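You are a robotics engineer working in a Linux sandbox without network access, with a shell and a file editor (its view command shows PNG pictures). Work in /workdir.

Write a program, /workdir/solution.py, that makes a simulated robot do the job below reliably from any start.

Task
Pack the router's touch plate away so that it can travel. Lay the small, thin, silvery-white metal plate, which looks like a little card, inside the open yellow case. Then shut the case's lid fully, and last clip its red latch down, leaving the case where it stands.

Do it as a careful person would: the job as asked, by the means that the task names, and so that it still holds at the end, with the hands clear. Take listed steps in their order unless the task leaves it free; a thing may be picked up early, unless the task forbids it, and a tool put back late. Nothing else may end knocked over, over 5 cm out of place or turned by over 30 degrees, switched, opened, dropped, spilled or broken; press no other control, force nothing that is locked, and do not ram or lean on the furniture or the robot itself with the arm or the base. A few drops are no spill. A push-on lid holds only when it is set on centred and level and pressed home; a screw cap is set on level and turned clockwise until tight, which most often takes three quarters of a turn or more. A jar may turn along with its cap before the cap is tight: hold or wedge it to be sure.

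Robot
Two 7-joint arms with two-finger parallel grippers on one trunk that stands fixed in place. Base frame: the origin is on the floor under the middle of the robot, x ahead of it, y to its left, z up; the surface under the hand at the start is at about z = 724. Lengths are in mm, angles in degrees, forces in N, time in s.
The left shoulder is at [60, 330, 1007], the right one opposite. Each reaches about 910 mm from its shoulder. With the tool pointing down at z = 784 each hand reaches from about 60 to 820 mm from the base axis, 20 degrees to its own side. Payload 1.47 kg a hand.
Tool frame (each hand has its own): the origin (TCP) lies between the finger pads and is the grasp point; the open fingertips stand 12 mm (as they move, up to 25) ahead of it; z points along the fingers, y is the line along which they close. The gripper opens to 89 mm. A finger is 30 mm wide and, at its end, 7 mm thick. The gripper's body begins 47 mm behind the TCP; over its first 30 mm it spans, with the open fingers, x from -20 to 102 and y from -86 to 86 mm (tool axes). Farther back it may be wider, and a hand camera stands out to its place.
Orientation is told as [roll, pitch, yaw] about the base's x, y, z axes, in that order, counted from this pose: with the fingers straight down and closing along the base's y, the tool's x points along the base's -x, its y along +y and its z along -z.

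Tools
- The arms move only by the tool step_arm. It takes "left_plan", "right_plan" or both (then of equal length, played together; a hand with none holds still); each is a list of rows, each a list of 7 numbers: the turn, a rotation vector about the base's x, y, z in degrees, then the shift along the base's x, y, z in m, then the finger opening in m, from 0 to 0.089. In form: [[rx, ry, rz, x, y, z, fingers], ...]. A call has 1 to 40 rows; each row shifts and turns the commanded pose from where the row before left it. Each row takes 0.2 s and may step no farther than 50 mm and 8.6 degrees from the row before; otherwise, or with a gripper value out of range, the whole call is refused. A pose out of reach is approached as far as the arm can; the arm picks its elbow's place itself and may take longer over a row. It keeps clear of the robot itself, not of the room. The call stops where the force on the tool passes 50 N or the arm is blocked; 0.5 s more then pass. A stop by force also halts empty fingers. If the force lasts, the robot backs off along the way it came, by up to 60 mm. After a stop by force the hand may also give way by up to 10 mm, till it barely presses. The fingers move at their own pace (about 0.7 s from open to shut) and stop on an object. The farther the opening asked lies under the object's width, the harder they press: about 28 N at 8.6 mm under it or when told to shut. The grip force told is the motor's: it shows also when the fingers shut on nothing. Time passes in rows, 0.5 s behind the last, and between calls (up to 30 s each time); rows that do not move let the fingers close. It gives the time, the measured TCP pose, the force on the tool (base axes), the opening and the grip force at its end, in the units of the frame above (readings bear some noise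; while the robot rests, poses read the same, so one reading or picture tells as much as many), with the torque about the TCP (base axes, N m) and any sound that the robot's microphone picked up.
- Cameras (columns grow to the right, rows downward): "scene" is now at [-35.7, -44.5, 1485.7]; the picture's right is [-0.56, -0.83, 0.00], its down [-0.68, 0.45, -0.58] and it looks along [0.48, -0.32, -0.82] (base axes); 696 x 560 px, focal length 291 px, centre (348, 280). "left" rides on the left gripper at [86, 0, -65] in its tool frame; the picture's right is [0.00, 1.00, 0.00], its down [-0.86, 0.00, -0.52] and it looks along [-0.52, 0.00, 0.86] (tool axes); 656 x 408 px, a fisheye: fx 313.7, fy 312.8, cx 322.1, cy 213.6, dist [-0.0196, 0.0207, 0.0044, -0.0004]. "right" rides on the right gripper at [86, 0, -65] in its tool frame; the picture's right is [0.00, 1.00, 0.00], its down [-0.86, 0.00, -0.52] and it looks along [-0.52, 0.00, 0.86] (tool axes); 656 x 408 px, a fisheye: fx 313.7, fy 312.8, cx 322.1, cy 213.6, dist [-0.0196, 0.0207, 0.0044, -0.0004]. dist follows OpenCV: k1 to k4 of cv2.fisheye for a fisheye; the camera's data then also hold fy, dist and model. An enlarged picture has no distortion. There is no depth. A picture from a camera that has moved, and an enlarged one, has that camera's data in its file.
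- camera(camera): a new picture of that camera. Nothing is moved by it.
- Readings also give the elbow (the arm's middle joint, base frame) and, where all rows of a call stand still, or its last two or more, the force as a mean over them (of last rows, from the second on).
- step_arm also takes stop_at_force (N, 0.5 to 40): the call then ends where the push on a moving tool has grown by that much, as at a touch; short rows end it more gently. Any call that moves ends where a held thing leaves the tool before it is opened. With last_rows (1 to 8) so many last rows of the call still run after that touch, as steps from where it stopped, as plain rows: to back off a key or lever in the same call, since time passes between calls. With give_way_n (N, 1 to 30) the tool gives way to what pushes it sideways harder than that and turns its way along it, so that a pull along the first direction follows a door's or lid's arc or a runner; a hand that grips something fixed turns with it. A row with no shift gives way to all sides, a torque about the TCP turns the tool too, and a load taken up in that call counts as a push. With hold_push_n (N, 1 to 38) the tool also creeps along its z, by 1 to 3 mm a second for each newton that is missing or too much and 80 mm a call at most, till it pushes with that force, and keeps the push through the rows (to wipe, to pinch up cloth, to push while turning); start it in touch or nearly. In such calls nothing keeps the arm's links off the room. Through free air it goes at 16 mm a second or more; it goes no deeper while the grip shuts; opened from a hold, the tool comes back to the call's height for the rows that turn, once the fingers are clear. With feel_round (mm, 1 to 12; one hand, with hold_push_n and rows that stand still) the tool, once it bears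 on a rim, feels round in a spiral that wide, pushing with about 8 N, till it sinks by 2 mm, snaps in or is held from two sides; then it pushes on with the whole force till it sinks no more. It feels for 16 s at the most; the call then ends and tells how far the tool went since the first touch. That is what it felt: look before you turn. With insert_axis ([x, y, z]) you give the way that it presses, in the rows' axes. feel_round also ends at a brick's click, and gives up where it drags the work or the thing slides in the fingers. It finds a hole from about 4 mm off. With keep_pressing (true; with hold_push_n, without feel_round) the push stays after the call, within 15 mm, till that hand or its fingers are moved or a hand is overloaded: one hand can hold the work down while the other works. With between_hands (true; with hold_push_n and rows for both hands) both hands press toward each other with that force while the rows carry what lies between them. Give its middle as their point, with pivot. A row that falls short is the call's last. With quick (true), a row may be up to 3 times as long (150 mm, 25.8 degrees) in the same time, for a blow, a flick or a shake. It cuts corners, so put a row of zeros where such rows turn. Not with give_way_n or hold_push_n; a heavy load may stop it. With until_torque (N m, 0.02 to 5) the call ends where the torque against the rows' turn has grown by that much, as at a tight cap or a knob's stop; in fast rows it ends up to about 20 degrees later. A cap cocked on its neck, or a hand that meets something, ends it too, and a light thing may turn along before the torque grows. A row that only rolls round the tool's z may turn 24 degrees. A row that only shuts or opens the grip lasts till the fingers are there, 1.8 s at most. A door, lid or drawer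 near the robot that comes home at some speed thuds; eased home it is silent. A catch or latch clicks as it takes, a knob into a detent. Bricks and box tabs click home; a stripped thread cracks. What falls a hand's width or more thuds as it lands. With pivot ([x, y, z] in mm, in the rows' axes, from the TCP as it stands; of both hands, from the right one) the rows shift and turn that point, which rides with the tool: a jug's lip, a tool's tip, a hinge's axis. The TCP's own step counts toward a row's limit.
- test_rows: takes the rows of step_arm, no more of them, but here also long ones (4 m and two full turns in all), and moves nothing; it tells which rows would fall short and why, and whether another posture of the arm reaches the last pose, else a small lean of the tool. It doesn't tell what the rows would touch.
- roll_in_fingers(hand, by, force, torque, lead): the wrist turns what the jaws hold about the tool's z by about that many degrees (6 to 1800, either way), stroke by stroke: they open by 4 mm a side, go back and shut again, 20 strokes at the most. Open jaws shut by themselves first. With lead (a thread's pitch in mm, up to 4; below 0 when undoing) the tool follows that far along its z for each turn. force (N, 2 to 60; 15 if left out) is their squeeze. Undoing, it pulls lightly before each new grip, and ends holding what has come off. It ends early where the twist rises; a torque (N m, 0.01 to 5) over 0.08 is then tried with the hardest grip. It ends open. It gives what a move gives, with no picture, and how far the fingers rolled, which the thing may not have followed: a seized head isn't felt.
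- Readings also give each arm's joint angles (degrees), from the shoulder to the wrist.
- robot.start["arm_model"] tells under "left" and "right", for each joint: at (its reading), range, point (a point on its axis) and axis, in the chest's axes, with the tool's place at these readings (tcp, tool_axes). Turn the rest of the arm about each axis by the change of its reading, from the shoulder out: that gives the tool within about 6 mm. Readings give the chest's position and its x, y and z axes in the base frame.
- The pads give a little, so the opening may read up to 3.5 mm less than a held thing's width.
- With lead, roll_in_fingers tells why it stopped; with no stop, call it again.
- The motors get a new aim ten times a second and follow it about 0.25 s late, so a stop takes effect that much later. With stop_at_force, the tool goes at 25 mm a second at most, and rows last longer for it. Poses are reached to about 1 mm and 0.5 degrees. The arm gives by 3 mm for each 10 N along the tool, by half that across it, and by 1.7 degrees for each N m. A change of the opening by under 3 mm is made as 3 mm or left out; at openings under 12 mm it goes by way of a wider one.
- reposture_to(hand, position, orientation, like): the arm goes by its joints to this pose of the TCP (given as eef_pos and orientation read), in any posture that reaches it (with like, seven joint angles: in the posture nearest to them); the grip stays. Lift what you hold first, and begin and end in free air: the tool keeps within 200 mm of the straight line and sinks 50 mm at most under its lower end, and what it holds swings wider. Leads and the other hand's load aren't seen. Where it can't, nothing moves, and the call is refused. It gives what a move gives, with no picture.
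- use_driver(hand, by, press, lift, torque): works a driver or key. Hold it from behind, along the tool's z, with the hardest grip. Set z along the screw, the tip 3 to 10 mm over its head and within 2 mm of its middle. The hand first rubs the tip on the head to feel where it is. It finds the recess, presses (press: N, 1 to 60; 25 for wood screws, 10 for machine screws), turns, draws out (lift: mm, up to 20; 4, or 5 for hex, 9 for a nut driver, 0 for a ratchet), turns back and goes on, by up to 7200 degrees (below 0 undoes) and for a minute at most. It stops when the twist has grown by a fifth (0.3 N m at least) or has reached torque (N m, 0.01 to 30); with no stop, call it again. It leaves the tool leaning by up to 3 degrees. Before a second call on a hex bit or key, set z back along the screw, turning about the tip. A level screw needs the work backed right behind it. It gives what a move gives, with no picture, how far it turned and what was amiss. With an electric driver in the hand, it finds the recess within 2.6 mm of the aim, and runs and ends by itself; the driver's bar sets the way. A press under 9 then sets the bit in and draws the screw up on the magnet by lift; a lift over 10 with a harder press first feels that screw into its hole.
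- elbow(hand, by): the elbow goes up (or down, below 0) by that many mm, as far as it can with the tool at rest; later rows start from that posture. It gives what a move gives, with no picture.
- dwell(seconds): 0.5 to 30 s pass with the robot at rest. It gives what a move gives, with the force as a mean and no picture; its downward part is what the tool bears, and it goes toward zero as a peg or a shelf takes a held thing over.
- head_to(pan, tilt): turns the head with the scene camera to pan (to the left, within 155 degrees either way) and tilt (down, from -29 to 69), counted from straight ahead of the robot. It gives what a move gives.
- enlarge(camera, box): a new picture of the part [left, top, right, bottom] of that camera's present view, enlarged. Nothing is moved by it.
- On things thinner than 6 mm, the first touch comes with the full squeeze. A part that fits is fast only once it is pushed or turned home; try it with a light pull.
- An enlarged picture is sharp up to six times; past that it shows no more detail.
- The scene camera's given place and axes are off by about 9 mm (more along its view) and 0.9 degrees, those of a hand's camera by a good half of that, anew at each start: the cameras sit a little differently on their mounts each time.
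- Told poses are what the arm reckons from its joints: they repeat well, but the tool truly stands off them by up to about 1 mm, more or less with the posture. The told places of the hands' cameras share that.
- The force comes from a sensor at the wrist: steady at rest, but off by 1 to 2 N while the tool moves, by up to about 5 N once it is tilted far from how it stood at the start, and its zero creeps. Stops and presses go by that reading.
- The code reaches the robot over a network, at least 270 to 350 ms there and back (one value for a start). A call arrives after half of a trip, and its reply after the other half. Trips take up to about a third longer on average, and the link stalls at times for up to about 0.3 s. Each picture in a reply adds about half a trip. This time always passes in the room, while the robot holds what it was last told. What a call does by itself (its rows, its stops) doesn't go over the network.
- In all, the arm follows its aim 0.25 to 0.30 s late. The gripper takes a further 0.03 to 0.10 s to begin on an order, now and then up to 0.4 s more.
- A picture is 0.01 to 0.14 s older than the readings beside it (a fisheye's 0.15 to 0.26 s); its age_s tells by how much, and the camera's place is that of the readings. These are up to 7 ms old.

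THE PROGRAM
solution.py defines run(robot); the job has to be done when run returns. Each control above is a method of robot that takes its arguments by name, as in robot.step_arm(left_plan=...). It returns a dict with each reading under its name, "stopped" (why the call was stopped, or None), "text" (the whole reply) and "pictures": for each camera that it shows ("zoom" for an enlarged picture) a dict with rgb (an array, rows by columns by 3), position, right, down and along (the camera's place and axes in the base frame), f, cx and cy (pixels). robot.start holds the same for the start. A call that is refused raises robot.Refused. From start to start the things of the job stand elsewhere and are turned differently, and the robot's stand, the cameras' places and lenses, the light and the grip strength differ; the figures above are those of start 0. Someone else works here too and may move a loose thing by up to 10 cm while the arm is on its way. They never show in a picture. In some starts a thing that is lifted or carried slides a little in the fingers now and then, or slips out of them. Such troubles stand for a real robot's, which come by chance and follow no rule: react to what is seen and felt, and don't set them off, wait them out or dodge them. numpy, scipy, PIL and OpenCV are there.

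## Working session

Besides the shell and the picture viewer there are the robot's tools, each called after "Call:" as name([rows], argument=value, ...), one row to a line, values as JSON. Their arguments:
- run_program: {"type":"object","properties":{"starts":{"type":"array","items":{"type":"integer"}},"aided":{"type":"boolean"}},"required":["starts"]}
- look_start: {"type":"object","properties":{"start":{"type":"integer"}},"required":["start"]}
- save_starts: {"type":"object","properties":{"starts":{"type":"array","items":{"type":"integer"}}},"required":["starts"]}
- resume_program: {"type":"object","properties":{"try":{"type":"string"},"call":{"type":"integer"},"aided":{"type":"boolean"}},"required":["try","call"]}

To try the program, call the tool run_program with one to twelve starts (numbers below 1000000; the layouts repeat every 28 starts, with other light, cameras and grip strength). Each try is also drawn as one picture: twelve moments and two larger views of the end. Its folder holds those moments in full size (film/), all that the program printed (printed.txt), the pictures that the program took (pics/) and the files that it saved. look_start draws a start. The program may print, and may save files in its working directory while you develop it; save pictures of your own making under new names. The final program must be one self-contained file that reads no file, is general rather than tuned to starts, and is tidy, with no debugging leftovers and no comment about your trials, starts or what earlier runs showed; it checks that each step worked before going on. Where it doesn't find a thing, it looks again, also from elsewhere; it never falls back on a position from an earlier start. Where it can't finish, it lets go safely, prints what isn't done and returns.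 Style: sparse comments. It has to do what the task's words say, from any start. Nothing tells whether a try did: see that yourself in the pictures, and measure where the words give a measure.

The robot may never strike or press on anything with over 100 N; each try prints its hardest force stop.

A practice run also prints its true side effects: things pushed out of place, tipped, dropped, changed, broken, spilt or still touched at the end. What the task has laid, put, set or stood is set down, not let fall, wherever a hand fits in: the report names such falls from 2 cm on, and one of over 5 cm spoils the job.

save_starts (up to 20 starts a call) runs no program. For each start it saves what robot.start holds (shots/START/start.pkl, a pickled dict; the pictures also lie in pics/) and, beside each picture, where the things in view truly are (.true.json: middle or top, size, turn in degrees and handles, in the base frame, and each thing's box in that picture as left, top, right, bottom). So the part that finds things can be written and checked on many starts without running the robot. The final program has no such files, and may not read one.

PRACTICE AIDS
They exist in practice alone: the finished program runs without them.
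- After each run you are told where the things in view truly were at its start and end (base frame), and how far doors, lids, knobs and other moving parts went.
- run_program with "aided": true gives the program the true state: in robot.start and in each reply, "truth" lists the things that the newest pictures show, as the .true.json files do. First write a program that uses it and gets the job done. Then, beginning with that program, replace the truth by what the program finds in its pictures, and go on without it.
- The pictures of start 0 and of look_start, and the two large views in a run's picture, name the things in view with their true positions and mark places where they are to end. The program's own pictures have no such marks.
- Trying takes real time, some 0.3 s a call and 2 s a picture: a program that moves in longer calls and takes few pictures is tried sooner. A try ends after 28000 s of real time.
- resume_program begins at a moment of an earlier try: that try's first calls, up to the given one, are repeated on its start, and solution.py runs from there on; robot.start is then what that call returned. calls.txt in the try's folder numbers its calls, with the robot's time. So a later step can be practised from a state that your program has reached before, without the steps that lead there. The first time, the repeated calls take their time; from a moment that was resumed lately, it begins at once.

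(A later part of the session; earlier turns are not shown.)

```bash
cd /workdir; cat build.sh; cat dev/p1.py; cat dev/p1b.py
```

```text
#!/bin/bash
cd /workdir
if [ "$1" = final ]; then cat dev/p1.py dev/p1b.py dev/p2.py dev/p3.py > solution.py; else cat dev/p1.py dev/p1b.py dev/p2.py dev/p3.py dev/dbg.py > solution.py; fi
python3 -c "import ast;ast.parse(open('solution.py').read())" && wc -l solution.py
"""Lay the touch plate in the yellow case, shut the lid and clip the red latch."""
import itertools
from collections import namedtuple

import cv2
import numpy as np
from scipy.optimize import least_squares
from scipy.spatial.transform import Rotation

X, Y, Z = np.eye(3)
HANDS = ("left", "right")
CAMERAS = ("scene",) + HANDS
TABLE = 724.0
AREA = np.array([[150.0, 780.0], [-620.0, 560.0]])
PLATE_LENGTH, PLATE_WIDTH, PLATE_HEIGHT = 60.0, 25.0, 3.0

# Case frame: origin on the table under its middle, x from hinge to latch.
# Lid frame: origin on the hinge, with the same axes while the lid is shut.
HINGE = np.array([-77, 0, 63.0])
LID_OPEN, LID_BALANCED = 105.0, 73.0


def turn(axis, degrees):
    return Rotation.from_rotvec(np.multiply.outer(degrees, axis), degrees=True).as_matrix()


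def wrap(degrees, period=360):
    return (degrees + period / 2) % period - period / 2


def shell(rings, steps=4):
    """Points round one half of the case, from (inset, height) pairs."""
    angles = np.radians(np.arange(4)[:, None] * 90 + np.linspace(0, 90, steps))
    corners = np.array([[1, 1], [-1, 1], [-1, -1], [1, -1]])[:, None] * [63, 48]
    arcs = np.stack([np.cos(angles), np.sin(angles)], -1)
    return np.array([[*p, z] for inset, z in rings for p in (corners + (12 - inset) * arcs).reshape(-1, 2)])


BODY_SHELL = shell([(10, 0), (3, 3), (0, 10), (0, 63)])
LID_SHELL = shell([(0, 1), (0, 29), (2, 34), (7, 36)]) + 78 * X
BODY_CORE, LID_CORE = shell([(6, 6), (4, 59)], 2), shell([(4, 5), (6, 30)], 2) + 78 * X


class Case:
    def __init__(self, x, y, yaw, lid, table=TABLE):
        self.origin, self.yaw, self.lid = np.array([x, y, table]), yaw, lid
        self.axes = turn(Z, yaw)

    def at(self, points):
        return self.origin + np.asarray(points, float) @ self.axes.T

    def on_lid(self, points, lid=None):
        return self.at(HINGE + np.asarray(points, float) @ turn(Y, self.lid if lid is None else lid))

    def local(self, points):
        return (points - self.origin) @ self.axes


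class View:
    """A picture with its camera; `fix` is how far the camera is off its told pose."""

    def __init__(self, name, picture):
        self.name, self.fix = name, np.zeros(6)
        self.origin = np.array(picture["position"], float)
        self.axes = np.array([picture[k] for k in ("right", "down", "along")], float)
        self.focal = np.array([picture["f"], picture.get("fy", picture["f"])], float)
        self.centre = np.array([picture["cx"], picture["cy"]], float) - 0.5
        self.dist = np.array(picture["dist"], float) if "dist" in picture else None
        self.rgb = cv2.GaussianBlur(np.array(picture["rgb"], np.float32), (0, 0), 0.7)
        hue, saturation, value = cv2.split(cv2.cvtColor(self.rgb, cv2.COLOR_RGB2HSV))
        yellow = (hue > 29) & (hue < 67) & (saturation > 0.59) & (value > 45)
        self.yellow = cv2.morphologyEx(yellow.astype(np.float32), cv2.MORPH_OPEN, np.ones((3, 3)))

    def placed(self, fix):
        axes = Rotation.from_rotvec(fix[3:], degrees=True).as_matrix().T @ self.axes
        return self.origin + fix[:3] @ self.axes, axes

    def bend(self, angle):
        return angle * np.polyval([*self.dist[::-1], 1], angle ** 2)

    def project(self, points):
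        origin, axes = self.placed(self.fix)
        local = (points - origin) @ axes.T
        if self.dist is None:
            scale = 1 / np.maximum(local[..., 2], 1e-3)
        else:
            radius = np.maximum(np.hypot(local[..., 0], local[..., 1]), 1e-9)
            scale = self.bend(np.arctan2(radius, local[..., 2])) / radius
        return self.centre + self.focal * local[..., :2] * scale[..., None]

    def rays(self, pixels):
        flat = (pixels - self.centre) / self.focal
        radius = np.maximum(np.linalg.norm(flat, axis=1), 1e-9)
        angles = np.linspace(0, 1.5, 300)
        angle = np.arctan(radius) if self.dist is None else np.interp(radius, self.bend(angles), angles)
        return np.c_[flat * (np.sin(angle) / radius)[:, None], np.cos(angle)]

    def sample(self, image, points):
        return cv2.remap(image, self.project(points).clip(-9, 9999).astype(np.float32), None, cv2.INTER_LINEAR)

    def yellow_edges(self):
        """Rays through the borders of the yellow regions, to a fraction of a pixel."""
        contours = cv2.findContours(self.yellow.astype(np.uint8), cv2.RETR_LIST, cv2.CHAIN_APPROX_NONE)[0]
        pixels = np.vstack([np.zeros((0, 2), int)] + [c[::3, 0] for c in contours if len(c) > 30])
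        pixels = pixels[((pixels > 3) & (pixels < np.array(self.yellow.shape[::-1]) - 4)).all(1)]
        if not len(pixels):
            return np.zeros((0, 3))
        slope = np.gradient(cv2.GaussianBlur(self.yellow, (0, 0), 2))
        normal = -np.stack(slope[::-1], -1)[pixels[:, 1], pixels[:, 0]]
        normal /= np.linalg.norm(normal, axis=1, keepdims=True) + 1e-9
        steps = np.arange(-2.5, 4.1, 0.5)
        across = (pixels[:, None] + steps[:, None] * normal[:, None]).astype(np.float32)
        chroma = self.rgb @ np.float32([0.5, 0.5, -1])
        fall = np.maximum(-np.diff(cv2.remap(chroma, across, None, cv2.INTER_LINEAR)), 1e-3) ** 3
        return self.rays(pixels + normal * (fall @ (steps[1:] + 0.15) / fall.sum(1))[:, None])


def silhouette_gap(view, rays, case, fix):
    """Pixels by which each ray passes outside the case's silhouette."""
    origin, axes = view.placed(fix)
    ahead = axes @ (case.at(70 * Z) - origin)
    side = np.cross(Y, ahead)
    facing = np.array([v / np.linalg.norm(v) for v in (side, np.cross(ahead, side), ahead)])

    def flatten(local):
        local = local @ facing.T
        return local[:, :2] / np.maximum(local[:, 2:], 0.2 * np.linalg.norm(local, axis=1, keepdims=True))

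    points, gaps = flatten(rays), []
    for part in (case.at(BODY_SHELL), case.on_lid(LID_SHELL)):
        corners = flatten((part - origin) @ axes.T)
        hull = corners[cv2.convexHull((corners * 1000).astype(np.float32), returnPoints=False)[:, 0]]
        normal = (np.roll(hull, -1, 0) - hull)[:, ::-1] * [1, -1]
        normal /= np.linalg.norm(normal, axis=1, keepdims=True) + 1e-12
        gaps.append((points @ normal.T - (hull * normal).sum(1)).max(1))
    return np.minimum(*gaps) * view.focal[0]


def vote_for_case(views, yaws):
    """For each lid angle and yaw, the place at which most of the case falls on yellow."""
    step, pad = 10.0, 20
    xs, ys = (np.arange(lo - pad * step, hi + pad * step, step) for lo, hi in AREA)
    grid = np.stack(np.meshgrid(TABLE + step * np.arange(24), xs, ys, indexing="ij"), -1)[..., [1, 2, 0]]
    volume = sum(view.sample(cv2.GaussianBlur(view.yellow, (0, 0), 3), grid.reshape(-1, len(ys), 3))
                 for view in views).reshape(grid.shape[:3])
    nx, ny = len(xs) - 2 * pad, len(ys) - 2 * pad
    for lid, yaw in itertools.product((LID_OPEN, LID_BALANCED, 0), yaws):
        case = Case(0, 0, yaw, lid, 0)
        cells = np.round(np.vstack([case.at(BODY_CORE), case.on_lid(LID_CORE)]) / step).astype(int)
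        votes = sum(volume[k, i:i + nx, j:j + ny] for i, j, k in cells + [pad, pad, 0])
        i, j = np.unravel_index(votes.argmax(), votes.shape)
        yield np.array([xs[i + pad], ys[j + pad], yaw, lid])


class CaseTracker:
    """Estimates the case (x, y, yaw, lid, table height) together with the cameras' mounting errors."""

    def __init__(self):
        self.state = np.r_[0, 0, 0, LID_OPEN, TABLE, np.zeros(18)]
        mounts = [3.5, 3.5, 7, 0.55, 0.55, 0.55] + 2 * [2.3, 2.3, 4.7, 0.3, 0.3, 0.3]
        self.cov = np.diag(np.r_[np.ones(4), 1.5, mounts] ** 2)
        self.case = None

    def fix(self, name, state=None):
        return (self.state if state is None else state)[5:].reshape(3, 6)[CAMERAS.index(name)]

    def gaps(self, state, views, edges):
        case = Case(*state[:5])
        return [silhouette_gap(v, e, case, self.fix(v.name, state)) for v, e in zip(views, edges)]

    def fit(self, views, edges, state, prior, cov, scales):
        whiten = np.linalg.inv(np.linalg.cholesky(cov))
        for scale in scales:
            near = [e[abs(g) < 4 * scale] for e, g in zip(edges, self.gaps(state, views, edges))]

            def residuals(step):
                gap = np.concatenate(self.gaps(state + step, views, near)) / scale
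                return np.r_[0.4 * np.sign(gap) * np.sqrt(np.log1p(gap ** 2)), whiten @ (state + step - prior)]

            result = least_squares(residuals, np.zeros(len(state)), x_scale=np.diag(cov) ** 0.5, max_nfev=8)
            state = state + result.x
        support = [np.exp(-g ** 2 / 2).sum() for g in self.gaps(state, views, edges)]
        return state, np.linalg.inv(result.jac.T @ result.jac), support, result.cost

    def update(self, views):
        """Returns whether the views show the case."""
        for view in views:
            view.fix = self.fix(view.name)
        edges = [view.yellow_edges() for view in views]
        yaws = np.arange(0, 360, 10) if self.case is None else self.case.yaw + np.arange(-60, 61, 10)
        guesses = [np.r_[pose, self.state[4:]] for pose in vote_for_case(views, yaws)]
        guesses.sort(key=lambda s: -np.exp(-(np.concatenate(self.gaps(s, views, edges)) / 8) ** 2).sum())
        moved = self.cov + np.diag(np.r_[30, 30, 15, 15, np.zeros(19)] ** 2)
        fits = [self.fit(views, edges, s, s, moved, (6, 2.5, 1)) for s in guesses[:3] + [self.state]]
        state, cov, support, cost = max(fits, key=lambda fit: sum(fit[2]))
        if sum(support) < 60:
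            return False
        self.support = support
        if self.case is not None:
            still = self.fit(views, edges, state, self.state, self.cov + np.diag(np.r_[.3, .3, .1, .2, np.zeros(19)] ** 2), (1,))
            if still[3] < cost + 8:
                state, cov = still[:2]
        self.state, self.cov, self.case = state, cov, Case(*state[:5])
        for view in views:
            view.fix = self.fix(view.name)
        return True


def level_grid(middle, span, height, step):
    offsets = np.arange(-span / 2, span / 2 + 1e-6, step)
    return np.stack(np.broadcast_arrays(middle[0] + offsets, middle[1] + offsets[:, None], height), -1)


def find_plates(view, grid, step):
    """Pale, plate-sized rectangles on a level grid: (score, x, y, yaw), best first."""
    size, length, width = len(grid), PLATE_LENGTH / step, PLATE_WIDTH / step
    flat = view.sample(view.rgb, grid)
    light = flat.max(-1) > 70
    layers = np.dstack([light & (flat.min(-1) > 0.55 * flat.max(-1)), light]).astype(np.float32)
    flat = np.log(flat + 20)

    def box(image, wide, high):
        return cv2.blur(image, (int(wide) | 1, int(high) | 1))

    def shifted(image, dx, dy):
        return cv2.warpAffine(image, np.float32([[1, 0, dx], [0, 1, dy]]), (size, size))

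    def norm(image):
        return np.sqrt(cv2.transform(image * image, np.full((1, 3), 1 / 3)))

    best, best_yaw = np.zeros((size, size), np.float32), np.zeros((size, size))
    for yaw in np.arange(0.0, 180, 4):
        rotation = cv2.getRotationMatrix2D(((size - 1) / 2,) * 2, yaw, 1)
        image = cv2.warpAffine(flat, rotation, (size, size))
        dx, dy = (cv2.Sobel(image, cv2.CV_32F, *order, scale=1 / (8 * step)) for order in ((1, 0), (0, 1)))
        strength = np.hypot(norm(dx), norm(dy))
        contrast = 0.004 + cv2.dilate(strength, np.ones((int(6 / step) | 1,) * 2))
        slack = np.ones(int(3 / step) | 1)
        sides = cv2.dilate(norm(box(dy / contrast[..., None], 0.27 * length, 0)), slack[:, None])
        ends = cv2.dilate(norm(box(dx / contrast[..., None], 0, 0.75 * width)), slack[None])
        edges = [shifted(sides, s * 0.3 * length, t * width / 2) for s in (-1, 0, 1) for t in (-1, 1)]
        edges += 2 * [shifted(ends, s * length / 2, 0) for s in (-1, 1)]
        onward = [shifted(sides, s * 0.73 * length, t * width / 2) for s in (-1, 1) for t in (-1, 1)]
        onward += [shifted(ends, s * length / 2, t * 1.1 * width) for s in (-1, 1) for t in (-1, 1)]
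        inside = box(strength / contrast, 0.8 * length, 0.4 * width)
        pale, light = cv2.split(cv2.warpAffine(layers, rotation, (size, size)))
        score = np.mean(np.sqrt(edges), 0) ** 2 - 0.7 * np.mean(onward, 0) - 0.4 * inside
        score *= box(pale, 0.8 * length, 0.6 * width) * box(light, 1.25 * length, 1.6 * width) ** 2
        score = cv2.warpAffine(score, rotation, (size, size), flags=cv2.WARP_INVERSE_MAP | cv2.INTER_LINEAR)
        best_yaw[score > best] = yaw
        best = np.maximum(best, score)
    rows, cols = np.nonzero((best == cv2.dilate(best, np.ones((int(width) | 1,) * 2))) & (best > 0.2))
    return sorted(zip(best[rows, cols], *grid[rows, cols, :2].T, best_yaw[rows, cols]), reverse=True)


def spot_plates(views, middle, span, height, step):
    """Sightings merged over the views: (evidence, position, yaw), best first."""
    grid = level_grid(middle, span, height, step)
    found = np.array([(*plate, np.linalg.norm(view.origin - [*plate[1:3], height]))
                      for view in views for plate in find_plates(view, grid, step)[:8]]).reshape(-1, 5)
    plates = []
    for _, x, y, yaw, _ in found:
        same = found[(np.hypot(*(found[:, 1:3] - [x, y]).T) < 18) & (abs(wrap(found[:, 3] - yaw, 180)) < 13)]
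        weights = (same[:, 0] - 0.2) / same[:, 4] ** 2
        place = np.r_[np.average(same[:, 1:3], 0, weights), height]
        if ((AREA[:, 0] < place[:2]) & (place[:2] < AREA[:, 1])).all():
            yaw += np.average(wrap(same[:, 3] - yaw, 180), 0, weights)
            plates.append(((same[:, 0] - 0.2).sum(), place, yaw))
    return sorted(plates, key=lambda plate: -plate[0])


class Clutter:
    """A map of where no camera sees bare table."""
    STEP = 10.0

    def __init__(self, views):
        self.grid = level_grid(AREA.mean(1), 1600, TABLE + 10, self.STEP)
        bare = []
        for view in views:
            flat = view.sample(view.rgb, self.grid)
            bright = np.percentile(flat.max(-1)[50:110, 50:110], 80)
            table = (flat.min(-1) > 0.62 * flat.max(-1)) & (flat.max(-1) > 0.62 * bright)
            bare.append(cv2.erode(table.astype(np.float32), np.ones((3, 3))))
        self.map = cv2.GaussianBlur(1 - np.max(bare, 0), (0, 0), 1)

    def at(self, points):
        cells = np.round((points[..., :2] - self.grid[0, 0, :2]) / self.STEP).astype(int).clip(0, len(self.map) - 1)
        return self.map[cells[..., 1], cells[..., 0]]
```

```bash
cd /workdir; cat dev/p2.py; cat dev/dbg.py
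```

```text
DOWN = np.diag([-1.0, 1.0, -1.0])
TRAVEL_HEIGHT, GATE_RADIUS = TABLE + 350, 220.0
MAST = np.array([[0, 0, z, 60] for z in range(800, 1500, 80)])


def tip_length(opening):
    """How far the fingertips stand ahead of the TCP."""
    return np.interp(opening, [0, 25, 40, 60, 89], [24.5, 24.9, 24.4, 20.8, 12])


def hand_spheres(opening):
    """The gripper, camera and wrist as (x, y, z, radius) in the tool frame; the fingertips come first."""
    half, tip = opening / 2, tip_length(opening)
    pairs = [(8, half + 4, tip - 7, 7), (-8, half + 4, tip - 7, 7), (7, half + 7, tip - 22, 10),
             (-7, half + 7, tip - 22, 10), (0, half + 5, tip - 44, 15), (0, 25 + 0.85 * half, -43, 15),
             (0, 42 + 0.72 * half, -50 - 0.35 * half, 16), (0, 26, -78, 33), (0, 18, -112, 43),
             (-34, 10, -105, 30), (86, 6, -73, 27)]
    singles = [(55, 0, -100, 24), (0, 0, -160, 50), (0, 0, -205, 52)]
    return np.array([(x, s * y, z, r) for x, y, z, r in pairs for s in (-1, 1)] + singles)


def box_distance(points, low, high):
    beyond = np.maximum(np.subtract(low, points), points - high)
    return np.linalg.norm(np.maximum(beyond, 0), axis=-1) + np.minimum(beyond.max(-1), 0)


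def case_distance(case, lid, points):
    local = case.local(points)
    on_lid = (local - HINGE) @ turn(Y, lid).T
    parts = [np.maximum(box_distance(local, (-75, -60, 0), (75, 60, 63)), -box_distance(local, (-72, -57, 3), (72, 57, 999))),
             box_distance(on_lid, (2, -60, 0), (153, 60, 36)), box_distance(on_lid, (22, -7, 36), (133, 7, 68))]
    if lid > 0:
        parts.append(box_distance(on_lid, (153, -17, 4), (199, 17, 22)))
    return np.min(parts, 0)


class Arm:
    """Kinematics for many postures at once."""

    def __init__(self, start, hand):
        model = start["arm_model"][hand]
        chest, origin = np.array(start["chest axes"], float), np.array(start["chest position"], float)
        self.zero, self.limits = np.array(model["at"], float), np.array(model["range"], float)
        self.limits[3, 0] = 22  # the elbow is straight here
        self.points, self.tcp = (np.array(model[key]) @ chest + origin for key in ("point", "tcp"))
        self.axes = np.array(model["axis"]) @ chest
        self.axes /= np.linalg.norm(self.axes, axis=1, keepdims=True)
        self.tool = Rotation.from_matrix((np.array(model["tool_axes"]) @ chest).T).as_matrix()
        self.shoulder, self.side = self.points[0], np.sign(self.points[0, 1])

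    def forward(self, joints):
        rotation, shift, points, axes = np.tile(np.eye(3), (len(joints), 1, 1)), 0, [], []
        for point, axis, angles in zip(self.points, self.axes, (joints - self.zero).T):
            points.append(rotation @ point + shift)
            axes.append(rotation @ axis)
            rotation = rotation @ turn(axis, angles)
            shift = points[-1] - rotation @ point
        return rotation @ self.tcp + shift, rotation @ self.tool, np.stack(points, 1), np.stack(axes, 1)

    def solve(self, positions, rotations, joints, rounds):
        """Postures near the given ones with the elbow kept on top, and how far they miss in mm."""
        for _ in range(rounds):
            tcp, tool, points, axes = self.forward(joints)
            error = np.c_[(positions - tcp) / 300, np.cross(tool, rotations, axis=1).sum(2) / 2]
            jacobian = np.dstack([np.cross(axes, tcp[:, None] - points) / 300, axes])
            normal = jacobian @ jacobian.transpose(0, 2, 1) + np.diag([1e-3, 1e-3, 0.02, 1e-3, 1e-3, 1e-3, 1e-3])
            step = np.degrees(np.linalg.solve(normal, jacobian @ error[..., None])[..., 0])
            joints = (joints + step / np.maximum(1, abs(step).max(1, keepdims=True) / 25)).clip(*self.limits.T)
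        return joints, 300 * np.linalg.norm(error, axis=1)

    def upright(self, positions, rotations):
        """The plain elbow-up postures for poses with the tool straight down."""
        bearing, heading = (np.degrees(np.arctan2(v[:, 1], v[:, 0])) for v in (positions - self.shoulder, rotations[:, :, 0]))
        joints = np.tile([0.0, -50, 0, 140, 0, 90, 0], (len(positions), 1))
        joints[:, 0], joints[:, 6] = -self.side * bearing, self.side * wrap(heading - bearing)
        return self.solve(positions, rotations, joints, 10)[0]

    def spheres(self, joints, opening):
        tcp, tool, points, _ = self.forward(joints)
        hand, along = hand_spheres(opening), np.linspace(0, 1, 5)[:, None]
        links = [points[:, [a]] * (1 - along) + points[:, [b]] * along for a, b in ((0, 3), (3, 5))]
        centres = np.concatenate([tcp[:, None] + hand[:, :3] @ tool.transpose(0, 2, 1), *links], 1)
        return centres, np.r_[hand[:, 3], np.full(6, 70), 62, 58, 58, 58]

    def gate(self, position, rotation):
        """A pose high and near the shoulder from which to reach out to the given one."""
        bearing = (position - self.shoulder) * [1, 1, 0]
        place = self.shoulder * [1, 1, 0] + GATE_RADIUS * bearing / np.linalg.norm(bearing) + TRAVEL_HEIGHT * Z
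        twist = rotation @ DOWN
        return place, turn(Z, np.degrees(np.arctan2(twist[1, 0] - twist[0, 1], twist[0, 0] + twist[1, 1]))) @ DOWN

    def way_in(self, position, rotation, lid, standoff=70):
        """The gate, a pose overhead, and a pose a little back along the tool."""
        height = TABLE + (325 if lid > 10 else 225)
        back = position - np.clip(height - position[2], 0, standoff) * rotation[:, 2]
        over = np.r_[back[:2], max(back[2], height)]
        wrist = over - 247 * rotation[:, 2] - self.shoulder
        over[:2] -= wrist[:2] * max(0, 1 - np.sqrt(max(680 ** 2 - wrist[2] ** 2, 1)) / np.linalg.norm(wrist[:2]))
        return [self.gate(over, rotation), (over, rotation), (back, rotation)]


def way_costs(arm, ways, opening, case, lids, clutter, others, joints=None):
    """What each way costs in strain and nearness (inf: impassable), and the postures at its poses."""
    positions, rotations = (np.array([[pose[i] for pose in way] for way in ways]) for i in (0, 1))
    lids = np.broadcast_to(lids, positions.shape[1])
    joints = arm.upright(positions[:, 0], rotations[:, 0]) if joints is None else np.tile(joints, (len(ways), 1))
    costs, postures = np.zeros(len(ways)), [joints.copy()]
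    for k in range(len(lids) - 1):
        live = np.flatnonzero(np.isfinite(costs))
        if not len(live):
            break
        shift = positions[live, k + 1] - positions[live, k]
        spin = Rotation.from_matrix(rotations[live, k + 1] @ rotations[live, k].transpose(0, 2, 1)).as_rotvec()
        length = np.maximum(np.linalg.norm(shift, axis=1), 150 * np.linalg.norm(spin, axis=1))
        worst, steps = np.zeros(len(live)), int(length.max() / 30) + 1
        for t in np.arange(1, steps + 1) / steps:
            rotation = Rotation.from_rotvec(t * spin).as_matrix() @ rotations[live, k]
            posture, miss = arm.solve(positions[live, k] + t * shift, rotation, joints[live], 5)
            centres, radii = arm.spheres(posture, opening)
            gap = case_distance(case, lids[k] + t * (lids[k + 1] - lids[k]), centres) - radii
            gap[:, :8] += 6  # the fingers are meant to come close
            apart = np.linalg.norm(centres[:, 12:, None] - others[:, :3], axis=-1) - radii[12:, None] - others[:, 3]
            gap, apart = gap.min(1), apart.min((1, 2))
            slack = np.minimum(posture - arm.limits[:, 0], arm.limits[:, 1] - posture).min(1)
            swing = abs(posture - joints[live]).max(1)
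            low = ((TABLE + 115 - centres[..., 2] + radii) / 40).clip(0.03, 1)
            cost = (3 * np.exp(-gap / 8) + 3 * np.exp(-apart / 25) + 4 * np.exp(-slack / 8) + (swing / 30) ** 2
                    + 0.5 * (low * clutter.at(centres))[:, :-10].sum(1))
            cost[(miss > 2) | (gap < 0) | (apart < 0) | (slack < 3)] = np.inf
            worst, joints[live] = np.maximum(worst, cost), posture
        costs[live] += worst + length / 400
        postures.append(joints.copy())
    return costs, np.stack(postures, 1)


def pinch_pose(place, yaw, opening, height):
    """The hand upright with its fingertips at a height over a place."""
    return np.r_[place[:2], height + tip_length(opening)], turn(Z, yaw) @ DOWN


def carry_way(case, start, width, detour, early, place, yaw):
    """From a pose by a waypoint to over a place (case frame), then down onto it."""
    end, height = case.at(place), case.origin[2] + CARRY_HEIGHT
    heading = np.degrees(np.arctan2(-start[1][1, 0], -start[1][0, 0]))
    swing = wrap(case.yaw + yaw - heading)
    via = (start[0] + end) / 2 if detour is None else case.at(detour)
    return [start, pinch_pose(via, heading + early * swing, width, height),
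            pinch_pose(end, heading + swing, width, height), pinch_pose(end, heading + swing, width, end[2])]


def edge_pose(case, lid, side, facing, lean):
    """The hand astride the lid's front edge, beside the latch."""
    rotation = case.axes @ turn(Y, -lid) @ turn(Z, side * lean) @ turn(Y, 90) @ turn(Z, facing) @ DOWN
    return case.on_lid([151, side * 39, 18.5], lid), rotation


def handle_pose(case, lid, facing, pitch, lean):
    """The hand on the lid's handle, its fingers closing across the bar."""
    rotation = case.axes @ turn(Y, -lid) @ turn(X, lean) @ turn(Y, pitch) @ turn(Z, facing) @ DOWN
    return case.on_lid([98, 0, 60.5], lid) - 14 * rotation[:, 2], rotation


def poke_pose(case, point, twist, pitch, lean):
    """The shut hand leaning away from the case, the foremost corner of its fingers at a point (case frame)."""
    outward = case.axes @ turn(Z, 180 if point[0] > 0 else 0)
    rotation = outward @ turn(X, lean) @ turn(Y, -pitch) @ turn(Z, twist) @ DOWN
    corners = np.array([[x, s * y, z] for x in (-15, 15) for s in (-1, 1) for y, z in ((7, 24.5), (14, 14.5))]) @ rotation.T
    return case.at(point) - np.average(corners, 0, np.exp(corners @ outward[:, 0])), rotation


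CARRY_HEIGHT = 85.0
DETOURS = [(None, 0.5)] + [(turn(Z, angle) @ [radius, 0, 0] - 30 * X, early)
                           for angle in range(-120, 121, 40) for radius in (190, 270) for early in (0, 1)]
CARRIES = [(*detour, (depth, 0, 4), yaw) for detour in DETOURS for depth in (5, 22) for yaw in range(0, 360, 30)]
EDGE_GRIPS = list(itertools.product((-1, 1), (90, 270), (-15, 0, 15, 30)))
HANDLE_GRIPS = list(itertools.product((0, 180), range(10, 81, 10), (-24, -12, 0, 12, 24)))
POKES = list(itertools.product((-60, -30, 0, 30, 60), (8, 15, 25), (-20, -10, 0, 10, 20)))
BACKSTOP = (-79, 0, 36)
FOLD = [(113, 0, 100), (110, 0, 75), (107, 0, 60), (101, 0, 49), (94, 0, 41), (88, 0, 38)]


import time as _time
_run = run
def run(robot):
    np.set_printoptions(suppress=True, precision=1, linewidth=200)
    T = {}
    def note(res):
        for t in res.get('truth') or []: T[t['name']] = t
    note(robot.start)
    class R:
        Refused = robot.Refused
        start = robot.start
        def __getattr__(s, name):
            def f(**k):
                try: res = getattr(robot, name)(**k)
                except robot.Refused as e:
                    print('   REFUSED', name, str(e)[:200]); raise
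                note(res)
                if name == 'test_rows':
                    if any('fall short' in key for key in res): print('   test:', res['text'][:300].replace('\n', ' '))
                elif name != 'camera':
                    hs = [h for h in HANDS if h + '_plan' in k or k.get('hand') == h]
                    print(f"   t={res['time_s']:.0f} {name[:4]}", *[f"{h[0]} p={res[h+'_eef_pos']} F={res[h+'_force']} w={res[h+'_grip_width']} J={np.round(res[h+'_joint angles']).astype(int).tolist()}" for h in hs], res['stopped'] or '', res.get('heard') or '', state())
                return res
            return f
    def state():
        if 'yellow case' not in T: return ''
        c = T.get('yellow tool case', {})
        return f"| case {T['yellow case']['top']} {T['yellow case']['yaw']} tilt {c.get('tilt')} lid {T['tool case lid']['now']} latch {T.get('red case latch',{}).get('now')}"
    u0 = CaseTracker.update
    def update(s, views):
        t = _time.time(); r = u0(s, views); e = ''
        if r and 'yellow case' in T:
            c = T['yellow case']; e = np.r_[s.state[:2] - c['top'][:2], wrap(s.state[2] - c['yaw']), s.state[3] - T['tool case lid']['now']]
        print(' LOOK', r, s.state[:5], 'sd', np.sqrt(np.diag(s.cov))[:4], 'sup', np.round(getattr(s, 'support', 0)), 'err', e, f'{_time.time()-t:.1f}s')
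        return r
    CaseTracker.update = update
    p0 = Job.plates
    def plates(s, *a):
        r = p0(s, *a); u = []
        for x in r:
            if all(np.linalg.norm(x[1] - y[1]) > 20 for y in u): u.append(x)
        P = T.get('aluminium touch plate')
        print(' PLATES', [(round(float(e), 2), p[:2].round(1).tolist(), round(float(y))) for e, p, y in u[:3]], P and (P['centre'], P['yaw']))
        return r
    Job.plates = plates
    e0 = Hands.enter
    def enter(s, plans, opening):
        print(' PLANS', len(plans), [(round(float(p.cost), 1), p.hand[0], p.option) for p in plans[:3]])
        r = e0(s, plans, opening); print(' TOOK', r.hand, r.option, 'J', r.joints[2].round().astype(int).tolist()); return r
    Hands.enter = enter
    t = _time.time(); _run(R()); print('real', round(_time.time() - t))
```

```bash
cd /workdir; cat dev/p3.py
```

```text
Plan = namedtuple("Plan", "cost hand option way joints")


class Setback(Exception):
    """A step did not go as planned."""


def other(hand):
    return HANDS[hand == "left"]


class Hands:
    """Moves the arms; each goes out from its parking place through a gate and comes back the same way."""

    def __init__(self, robot):
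        self.robot, self.reading = robot, robot.start
        self.arms = {hand: Arm(robot.start, hand) for hand in HANDS}
        self.opening = dict.fromkeys(HANDS, 89.0)
        self.out, self.clicked = [], False

    def read(self, hand, key):
        return np.array(self.reading[f"{hand}_{key}"], float)

    def pose(self, hand):
        angles = Rotation.from_euler("xyz", self.read(hand, "orientation"), degrees=True)
        return self.read(hand, "eef_pos"), angles.as_matrix() @ DOWN

    def obstacles(self, hand, joints=None):
        """An arm and the head's mast as spheres."""
        joints = self.read(hand, "joint angles") if joints is None else joints
        centres, radii = self.arms[hand].spheres(joints[None], 0)
        return np.vstack([np.c_[centres[0], radii][12:], MAST])

    def row(self, hand, shift=(0, 0, 0), spin=(0, 0, 0)):
        return np.r_[spin, np.divide(shift, 1000), self.opening[hand] / 1000].tolist()

    def rows(self, hand, way, step):
        rows, (position, rotation) = [], self.pose(hand)
        for goal, aim in way:
            spin = Rotation.from_matrix(aim @ rotation.T).as_rotvec(degrees=True)
            count = int(max(np.linalg.norm(goal - position), 5 * np.linalg.norm(spin)) / step) + 1
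            rows += count * [self.row(hand, (goal - position) / count, spin / count)]
            position, rotation = goal, aim
        return rows

    def play(self, plans, **options):
        self.reading = self.robot.step_arm(**{hand + "_plan": rows for hand, rows in plans.items()}, **options)
        self.clicked |= "click" in str(self.reading.get("heard"))
        return self.reading["stopped"]

    def move(self, hand, way, step=30, **options):
        rows = self.rows(hand, way, step)
        for first in range(0, len(rows), 40):
            stopped = self.play({hand: rows[first:first + 40]}, **options)
            if stopped:
                raise Setback(f"the {hand} hand was stopped: {stopped}")
        if np.linalg.norm(self.pose(hand)[0] - way[-1][0]) > 8:
            raise Setback(f"the {hand} hand fell short")

    def creep(self, hand, way):
        self.move(hand, way, 5, stop_at_force=7)

    def touch_down(self, hand, pose):
        """Lowers the hand till it touches, which should be at the given pose."""
        position, rotation = pose
        self.creep(hand, [(position + 7 * Z, rotation)])
        if not self.play({hand: self.rows(hand, [(position - 12 * Z, rotation)], 1)}, stop_at_force=3):
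            raise Setback("nothing was felt under the hand")

    def fingers(self, hand, opening):
        self.opening[hand] = opening
        self.play({hand: 2 * [self.row(hand)]})

    def holds(self, hand, width):
        return -4 < self.read(hand, "grip_width") - width < 3.5

    def grasp(self, hand, width, what):
        self.fingers(hand, max(width - 12, 0))
        if not self.holds(hand, width):
            raise Setback(f"the fingers missed {what}")

    def swing(self, hand, pose):
        joints = self.arms[hand].upright(pose[0][None], pose[1][None])[0]
        angles = Rotation.from_matrix(pose[1] @ DOWN).as_euler("xyz", degrees=True)
        self.reading = self.robot.reposture_to(hand=hand, position=pose[0].tolist(),
                                               orientation=angles.tolist(), like=joints.tolist())
        if self.reading["stopped"]:
            raise Setback(f"the {hand} arm was stopped: {self.reading['stopped']}")

    def in_reach(self, hand, way):
        reply = self.robot.test_rows(**{hand + "_plan": self.rows(hand, way, 200)[:40]})
        return not any("fall short" in key for key in reply)

    def go_out(self, hand, gate):
        self.swing(hand, gate)
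        self.out.append(hand)

    def park(self, hand):
        arm = self.arms[hand]
        place = arm.shoulder * [1, 1, 0] + turn(Z, 45 * arm.side) @ [GATE_RADIUS, 0, TRAVEL_HEIGHT]
        self.swing(hand, (place, turn(Z, -60 * arm.side) @ DOWN))
        self.out = [h for h in self.out if h != hand]
        self.fingers(hand, 89)

    def enter(self, plans, opening):
        """Takes a hand to the start of the first plan that its arm can follow."""
        for plan in plans[:8]:
            try:
                self.go_out(plan.hand, plan.way[0])
            except self.robot.Refused:
                continue
            if self.in_reach(plan.hand, plan.way[1:]):
                self.opening[plan.hand] = opening
                self.move(plan.hand, plan.way[1:3])
                return plan
            self.park(plan.hand)
        raise Setback("no way there is in reach")

    def withdraw(self, lid):
        for hand in self.out[::-1]:
            gate, over, back = self.arms[hand].way_in(*self.pose(hand), lid)
            self.move(hand, [back], 15)
            self.move(hand, [over, gate])
            self.park(hand)


class Job:
    def __init__(self, robot):
        self.robot, self.hands, self.tracker = robot, Hands(robot), CaseTracker()
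        self.views, self.clutter, self.misses = [], None, []

    @property
    def case(self):
        return self.tracker.case

    def look(self):
        """Takes new pictures; returns whether they show the case."""
        self.views = [View(name, self.robot.camera(camera=name)["pictures"][name]) for name in CAMERAS]
        return self.tracker.update(self.views)

    def looks(self):
        """Looks from the parking places and then from elsewhere; yields whether the case was seen."""
        seen = self.look()
        self.clutter = Clutter(self.views)
        yield seen
        for yaw, hand in itertools.product((180, 90, 270), HANDS):
            arm = self.hands.arms[hand]
            pose = np.array([430, 130 * arm.side, TRAVEL_HEIGHT]), turn(Z, yaw * arm.side) @ DOWN
            self.robot.head_to(pan=-20 * arm.side, tilt=58)
            self.hands.go_out(hand, arm.gate(*pose))
            self.hands.move(hand, [pose])
            seen = self.look()
            self.hands.withdraw(LID_OPEN)
            yield seen

    def find_case(self):
        if not any(self.looks()):
            raise Setback("the case is not to be seen")

    def case_stayed(self, before):
        """Looks again, which also refines the estimate."""
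        self.look()
        return (np.linalg.norm(self.case.origin - before.origin) < 12
                and abs(self.case.yaw - before.yaw) < 6 and abs(self.case.lid - before.lid) < 8)

    def plans(self, hands, options, build, opening, lids, joints=None, others=None):
        found = []
        for hand in hands:
            arm = self.hands.arms[hand]
            ways = [build(arm, *option) for option in options]
            costs, postures = way_costs(arm, ways, opening, self.case, lids, self.clutter,
                                        self.hands.obstacles(other(hand), others), joints)
            found += [Plan(costs[i], hand, options[i], ways[i], postures[i]) for i in np.flatnonzero(np.isfinite(costs))]
        return sorted(found, key=lambda plan: plan.cost)

    def plates(self, middle, span, step):
        return spot_plates(self.views, middle, span, self.case.origin[2] + PLATE_HEIGHT, step)

    def in_case(self, place):
        return (abs(self.case.local(place)[:2]) < [66, 51]).all()

    def find_plate(self):
        best, case_seen = (0.0, None, None), False
        for seen in self.looks():
            case_seen |= seen
            for evidence, place, yaw in self.plates(AREA.mean(1), 1200, 2.0) if case_seen else []:
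                evidence -= 0.15 * sum(np.linalg.norm(place - miss) < 20 for miss in self.misses)
                best = max(best, (evidence, place, yaw), key=lambda plate: plate[0])
            if best[0] > SURE:
                break
        if best[1] is None:
            raise Setback("the plate is not to be seen" if case_seen else "the case is not to be seen")
        return best

    def carries(self, hand, start, joints, width):
        """Ways into the case or, failing that, to clear table near it, from where the other hand can go on."""
        def ways(options):
            return self.plans([hand], options, lambda arm, *option: carry_way(self.case, start, width, *option),
                              width + RELEASE, self.case.lid, joints)

        direct = ways(CARRIES)
        if direct:
            return direct
        spots = [np.array([x, y, self.case.origin[2]]) for x in (330, 390, 450) for y in range(-180, 181, 60)]
        spots = [spot for spot in spots if self.clutter.at(level_grid(spot, 100, 0, 10)).max() < 0.2
                 and case_distance(self.case, self.case.lid, spot + 100 * Z) > 100
                 and np.linalg.norm((spot - start[0])[:2]) > 80]
        relays = [(None, 0.5, self.case.local(spot), yaw) for spot in spots for yaw in range(0, 360, 45)]
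        return sorted((plan._replace(cost=100 + plan.cost + np.linalg.norm(plan.option[2]) / 30)
                       for plan in (ways(relays) if relays else [])), key=lambda plan: plan.cost)

    def picks(self, place, yaw, width, opening, turns):
        table = self.case.origin[2]

        def build(arm, extra):
            grip = pinch_pose(place, yaw + extra, opening, table)
            return arm.way_in(*grip, self.case.lid, 110) + [grip]

        picks = []
        for pick in self.plans(HANDS, [(extra,) for extra in turns], build, opening, self.case.lid):
            lifted = pinch_pose(place, yaw + pick.option[0], width, table + CARRY_HEIGHT)
            onward = self.carries(pick.hand, lifted, pick.joints[2], width)
            picks += [pick._replace(cost=pick.cost + plan.cost) for plan in onward[:1]]
        return sorted(picks, key=lambda plan: plan.cost)

    def stow_plate(self):
        hands = self.hands
        evidence, place, yaw = self.find_plate()
        if self.in_case(place):
            return True
        for width, opening, turns in ((PLATE_WIDTH, 44, (0, 180)), (PLATE_LENGTH, 76, (90, 270))):
            picks = self.picks(place, yaw, width, opening, turns)
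            if picks:
                break
        pick = hands.enter(picks, opening)
        hand, case = pick.hand, self.case
        self.misses.append(place)
        for height in (45, 15):
            if not self.case_stayed(case):
                raise Setback("the case has been moved")
            near = self.plates(place, 330, 1.5)
            if near and near[0][0] > 0.15:
                shift, swing = near[0][1] - place, wrap(near[0][2] - yaw, 180)
                if np.linalg.norm(shift) > 18 or abs(swing) > 15:
                    raise Setback("the plate has been moved")
                place, yaw, evidence = place + shift, yaw + swing, max(evidence, SURE)
            if evidence < SURE:
                raise Setback("what looked like the plate is none")
            hands.creep(hand, [pinch_pose(place, yaw + pick.option[0], opening, self.case.origin[2] + height)])
        hands.touch_down(hand, pinch_pose(place, yaw + pick.option[0], opening, self.case.origin[2]))
        hands.play({hand: [hands.row(hand, (0.6 + tip_length(width) - tip_length(opening)) * Z)]})
        try:
            hands.grasp(hand, width, "the plate")
        except Setback:
            hands.fingers(hand, opening)
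            raise
        self.misses.pop()
        place = self.carry(hand, width)
        if not self.in_case(place):
            return False
        hands.move(hand, [(hands.pose(hand)[0] + 130 * Z, hands.pose(hand)[1])], 15)
        self.look()
        near = self.plates(self.case.origin, 240, 1.5)
        return bool(near) and near[0][0] > 0.1 and self.in_case(near[0][1])

    def carry(self, hand, width):
        """Takes the held plate away and lays it down; returns where. If that fails, it is put back."""
        hands, home = self.hands, self.hands.pose(hand)
        trail = [(home[0] + CARRY_HEIGHT * Z, home[1])]
        try:
            hands.move(hand, trail, 10)
            self.look()
            for _ in range(3):
                case = self.case
                plans = self.carries(hand, hands.pose(hand), hands.read(hand, "joint angles"), width)
                plan = next((plan for plan in plans[:12] if hands.in_reach(hand, plan.way[1:])), None)
                if plan is None:
                    raise Setback("no way for the plate is in reach")
                for pose in plan.way[1:3]:
                    hands.move(hand, [pose], 20)
                    trail.append(pose)
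                if self.case_stayed(case):
                    break
            else:
                raise Setback("the case keeps moving")
            hands.touch_down(hand, carry_way(self.case, trail[-1], width, *plan.option)[-1])
            if not hands.holds(hand, width):
                raise Setback("the plate has slipped from the fingers")
            return hands.pose(hand)[0]
        except Setback:
            if hands.holds(hand, width):
                position, rotation = hands.pose(hand)
                hands.move(hand, [(np.r_[position[:2], trail[0][0][2]], rotation)] + trail[::-1], 20)
                hands.touch_down(hand, home)
            raise
        finally:
            hands.fingers(hand, width + RELEASE)

    def shut_lid(self):
        """Turns the lid to where it stays up by itself or, from there, eases it shut by its handle."""
        hands = self.hands
        self.find_case()
        case = self.case
        if case.lid < 3:
            return True
        edge, handle = (edge_pose, EDGE_GRIPS, 35.0), (handle_pose, HANDLE_GRIPS, 14.0)
        stages = [(edge, LID_BALANCED), (handle, LID_BALANCED)] if case.lid > 85 else [(handle, 0), (edge, 40)]
        for (grip, options, width), goal in stages:
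            arc = np.linspace(case.lid, goal, 4).tolist()

            def build(arm, *option):
                poses = [grip(case, lid, *option) for lid in arc]
                return arm.way_in(*poses[0], arc[0]) + poses + arm.way_in(*poses[-1], goal)[::-1]

            plans = self.plans(HANDS, options, build, width + 28, 3 * arc[:1] + arc + 3 * arc[-1:])
            if plans:
                break
        plan = hands.enter(plans, width + 28)
        if not self.case_stayed(case):
            raise Setback("the case has been moved")
        case = self.case
        hands.creep(plan.hand, [grip(case, case.lid, *plan.option)])
        try:
            hands.grasp(plan.hand, width, "the lid")
            angles = np.r_[np.arange(case.lid - 2, goal + 4, -2.5), goal + 3, goal + 1.5, goal, goal - 0.5]
            hands.move(plan.hand, [grip(case, lid, *plan.option) for lid in angles], 20)
        finally:
            hands.fingers(plan.hand, width + 28)
        hands.withdraw(goal)
        self.find_case()
        return self.case.lid < 3

    def clip_latch(self):
        """One hand backs the case while the other folds the latch down; then both press till it clicks."""
        hands = self.hands
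        self.find_case()
        case = self.case
        if case.lid > 3:
            self.shut_lid()
            return False

        def pokes(hand, points, others=None):
            def build(arm, *option):
                poses = [poke_pose(self.case, point, *option) for point in points]
                return arm.way_in(*poses[0], 0) + poses + arm.way_in(*poses[-1], 0)[:0:-1]

            return [plan._replace(cost=plan.cost + abs(plan.option[0]) / 30)
                    for plan in self.plans([hand], POKES, build, 0, 0, others=others)]

        def cheapest(plans):
            return sorted(plans, key=lambda plan: plan.cost)

        backs = [back._replace(cost=back.cost + push.cost) for hand in HANDS
                 for back in cheapest(pokes(hand, [BACKSTOP]))[:24:2]
                 for push in cheapest(pokes(other(hand), FOLD[::2] + FOLD[-1:], back.joints[3]))[:1]]
        back = hands.enter(cheapest(backs), 0)
        if not self.case_stayed(case):
            raise Setback("the case has been moved")
        hands.creep(back.hand, [poke_pose(self.case, BACKSTOP, *back.option)])
        push = hands.enter(cheapest(pokes(other(back.hand), FOLD[::2] + FOLD[-1:])), 0)
        if not self.case_stayed(case):
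            raise Setback("the case has been moved")
        hands.clicked = False
        fold = [poke_pose(self.case, point, *push.option) for point in FOLD]
        hands.creep(push.hand, fold[:1])
        hands.move(push.hand, fold[1:], 4)
        return self.squeeze(back.hand, push.hand)

    def squeeze(self, back, push):
        hands, along = self.hands, self.case.axes[:, 0]

        def close_in(distance, rows):
            return hands.play({hand: rows * [hands.row(hand, sign * distance / rows * along)] + [hands.row(hand)]
                               for hand, sign in ((back, 1), (push, -1))})

        start = {hand: hands.read(hand, "force") for hand in HANDS}
        travel = 0.0
        try:
            while not hands.clicked and travel < 40:
                force = max(np.linalg.norm(hands.read(hand, "force") - start[hand]) for hand in HANDS)
                if force > 45:
                    break
                travel += 1.2
                if close_in(1.2, 1):
                    break
        finally:
            close_in(-travel - 6, 10)
        return hands.clicked

    def attempt(self, step, tries):
        for _ in range(tries):
            try:
                done = step()
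            except (Setback, self.robot.Refused) as trouble:
                print(f"{step.__name__}: {trouble}")
                done = False
            self.hands.withdraw(self.case.lid if self.case else LID_OPEN)
            if done:
                return True
        return False


SURE, RELEASE = 0.2, 11.0


def run(robot):
    job = Job(robot)
    left_to_do = {"the plate is not in the case": (job.stow_plate, 10),
                  "the lid is not shut": (job.shut_lid, 6),
                  "the latch is not clipped": (job.clip_latch, 4)}
    try:
        job.tracker.update([View(name, robot.start["pictures"][name]) for name in CAMERAS])
        for hand in HANDS:
            job.hands.park(hand)
        for name, (step, tries) in list(left_to_do.items()):
            if not job.attempt(step, tries):
                break
            del left_to_do[name]
    except (Setback, robot.Refused) as trouble:
        print(f"Stopped: {trouble}")
    print("Not done: " + "; ".join(left_to_do) if left_to_do else "Done: plate in the case, lid shut, latch clipped.")
```

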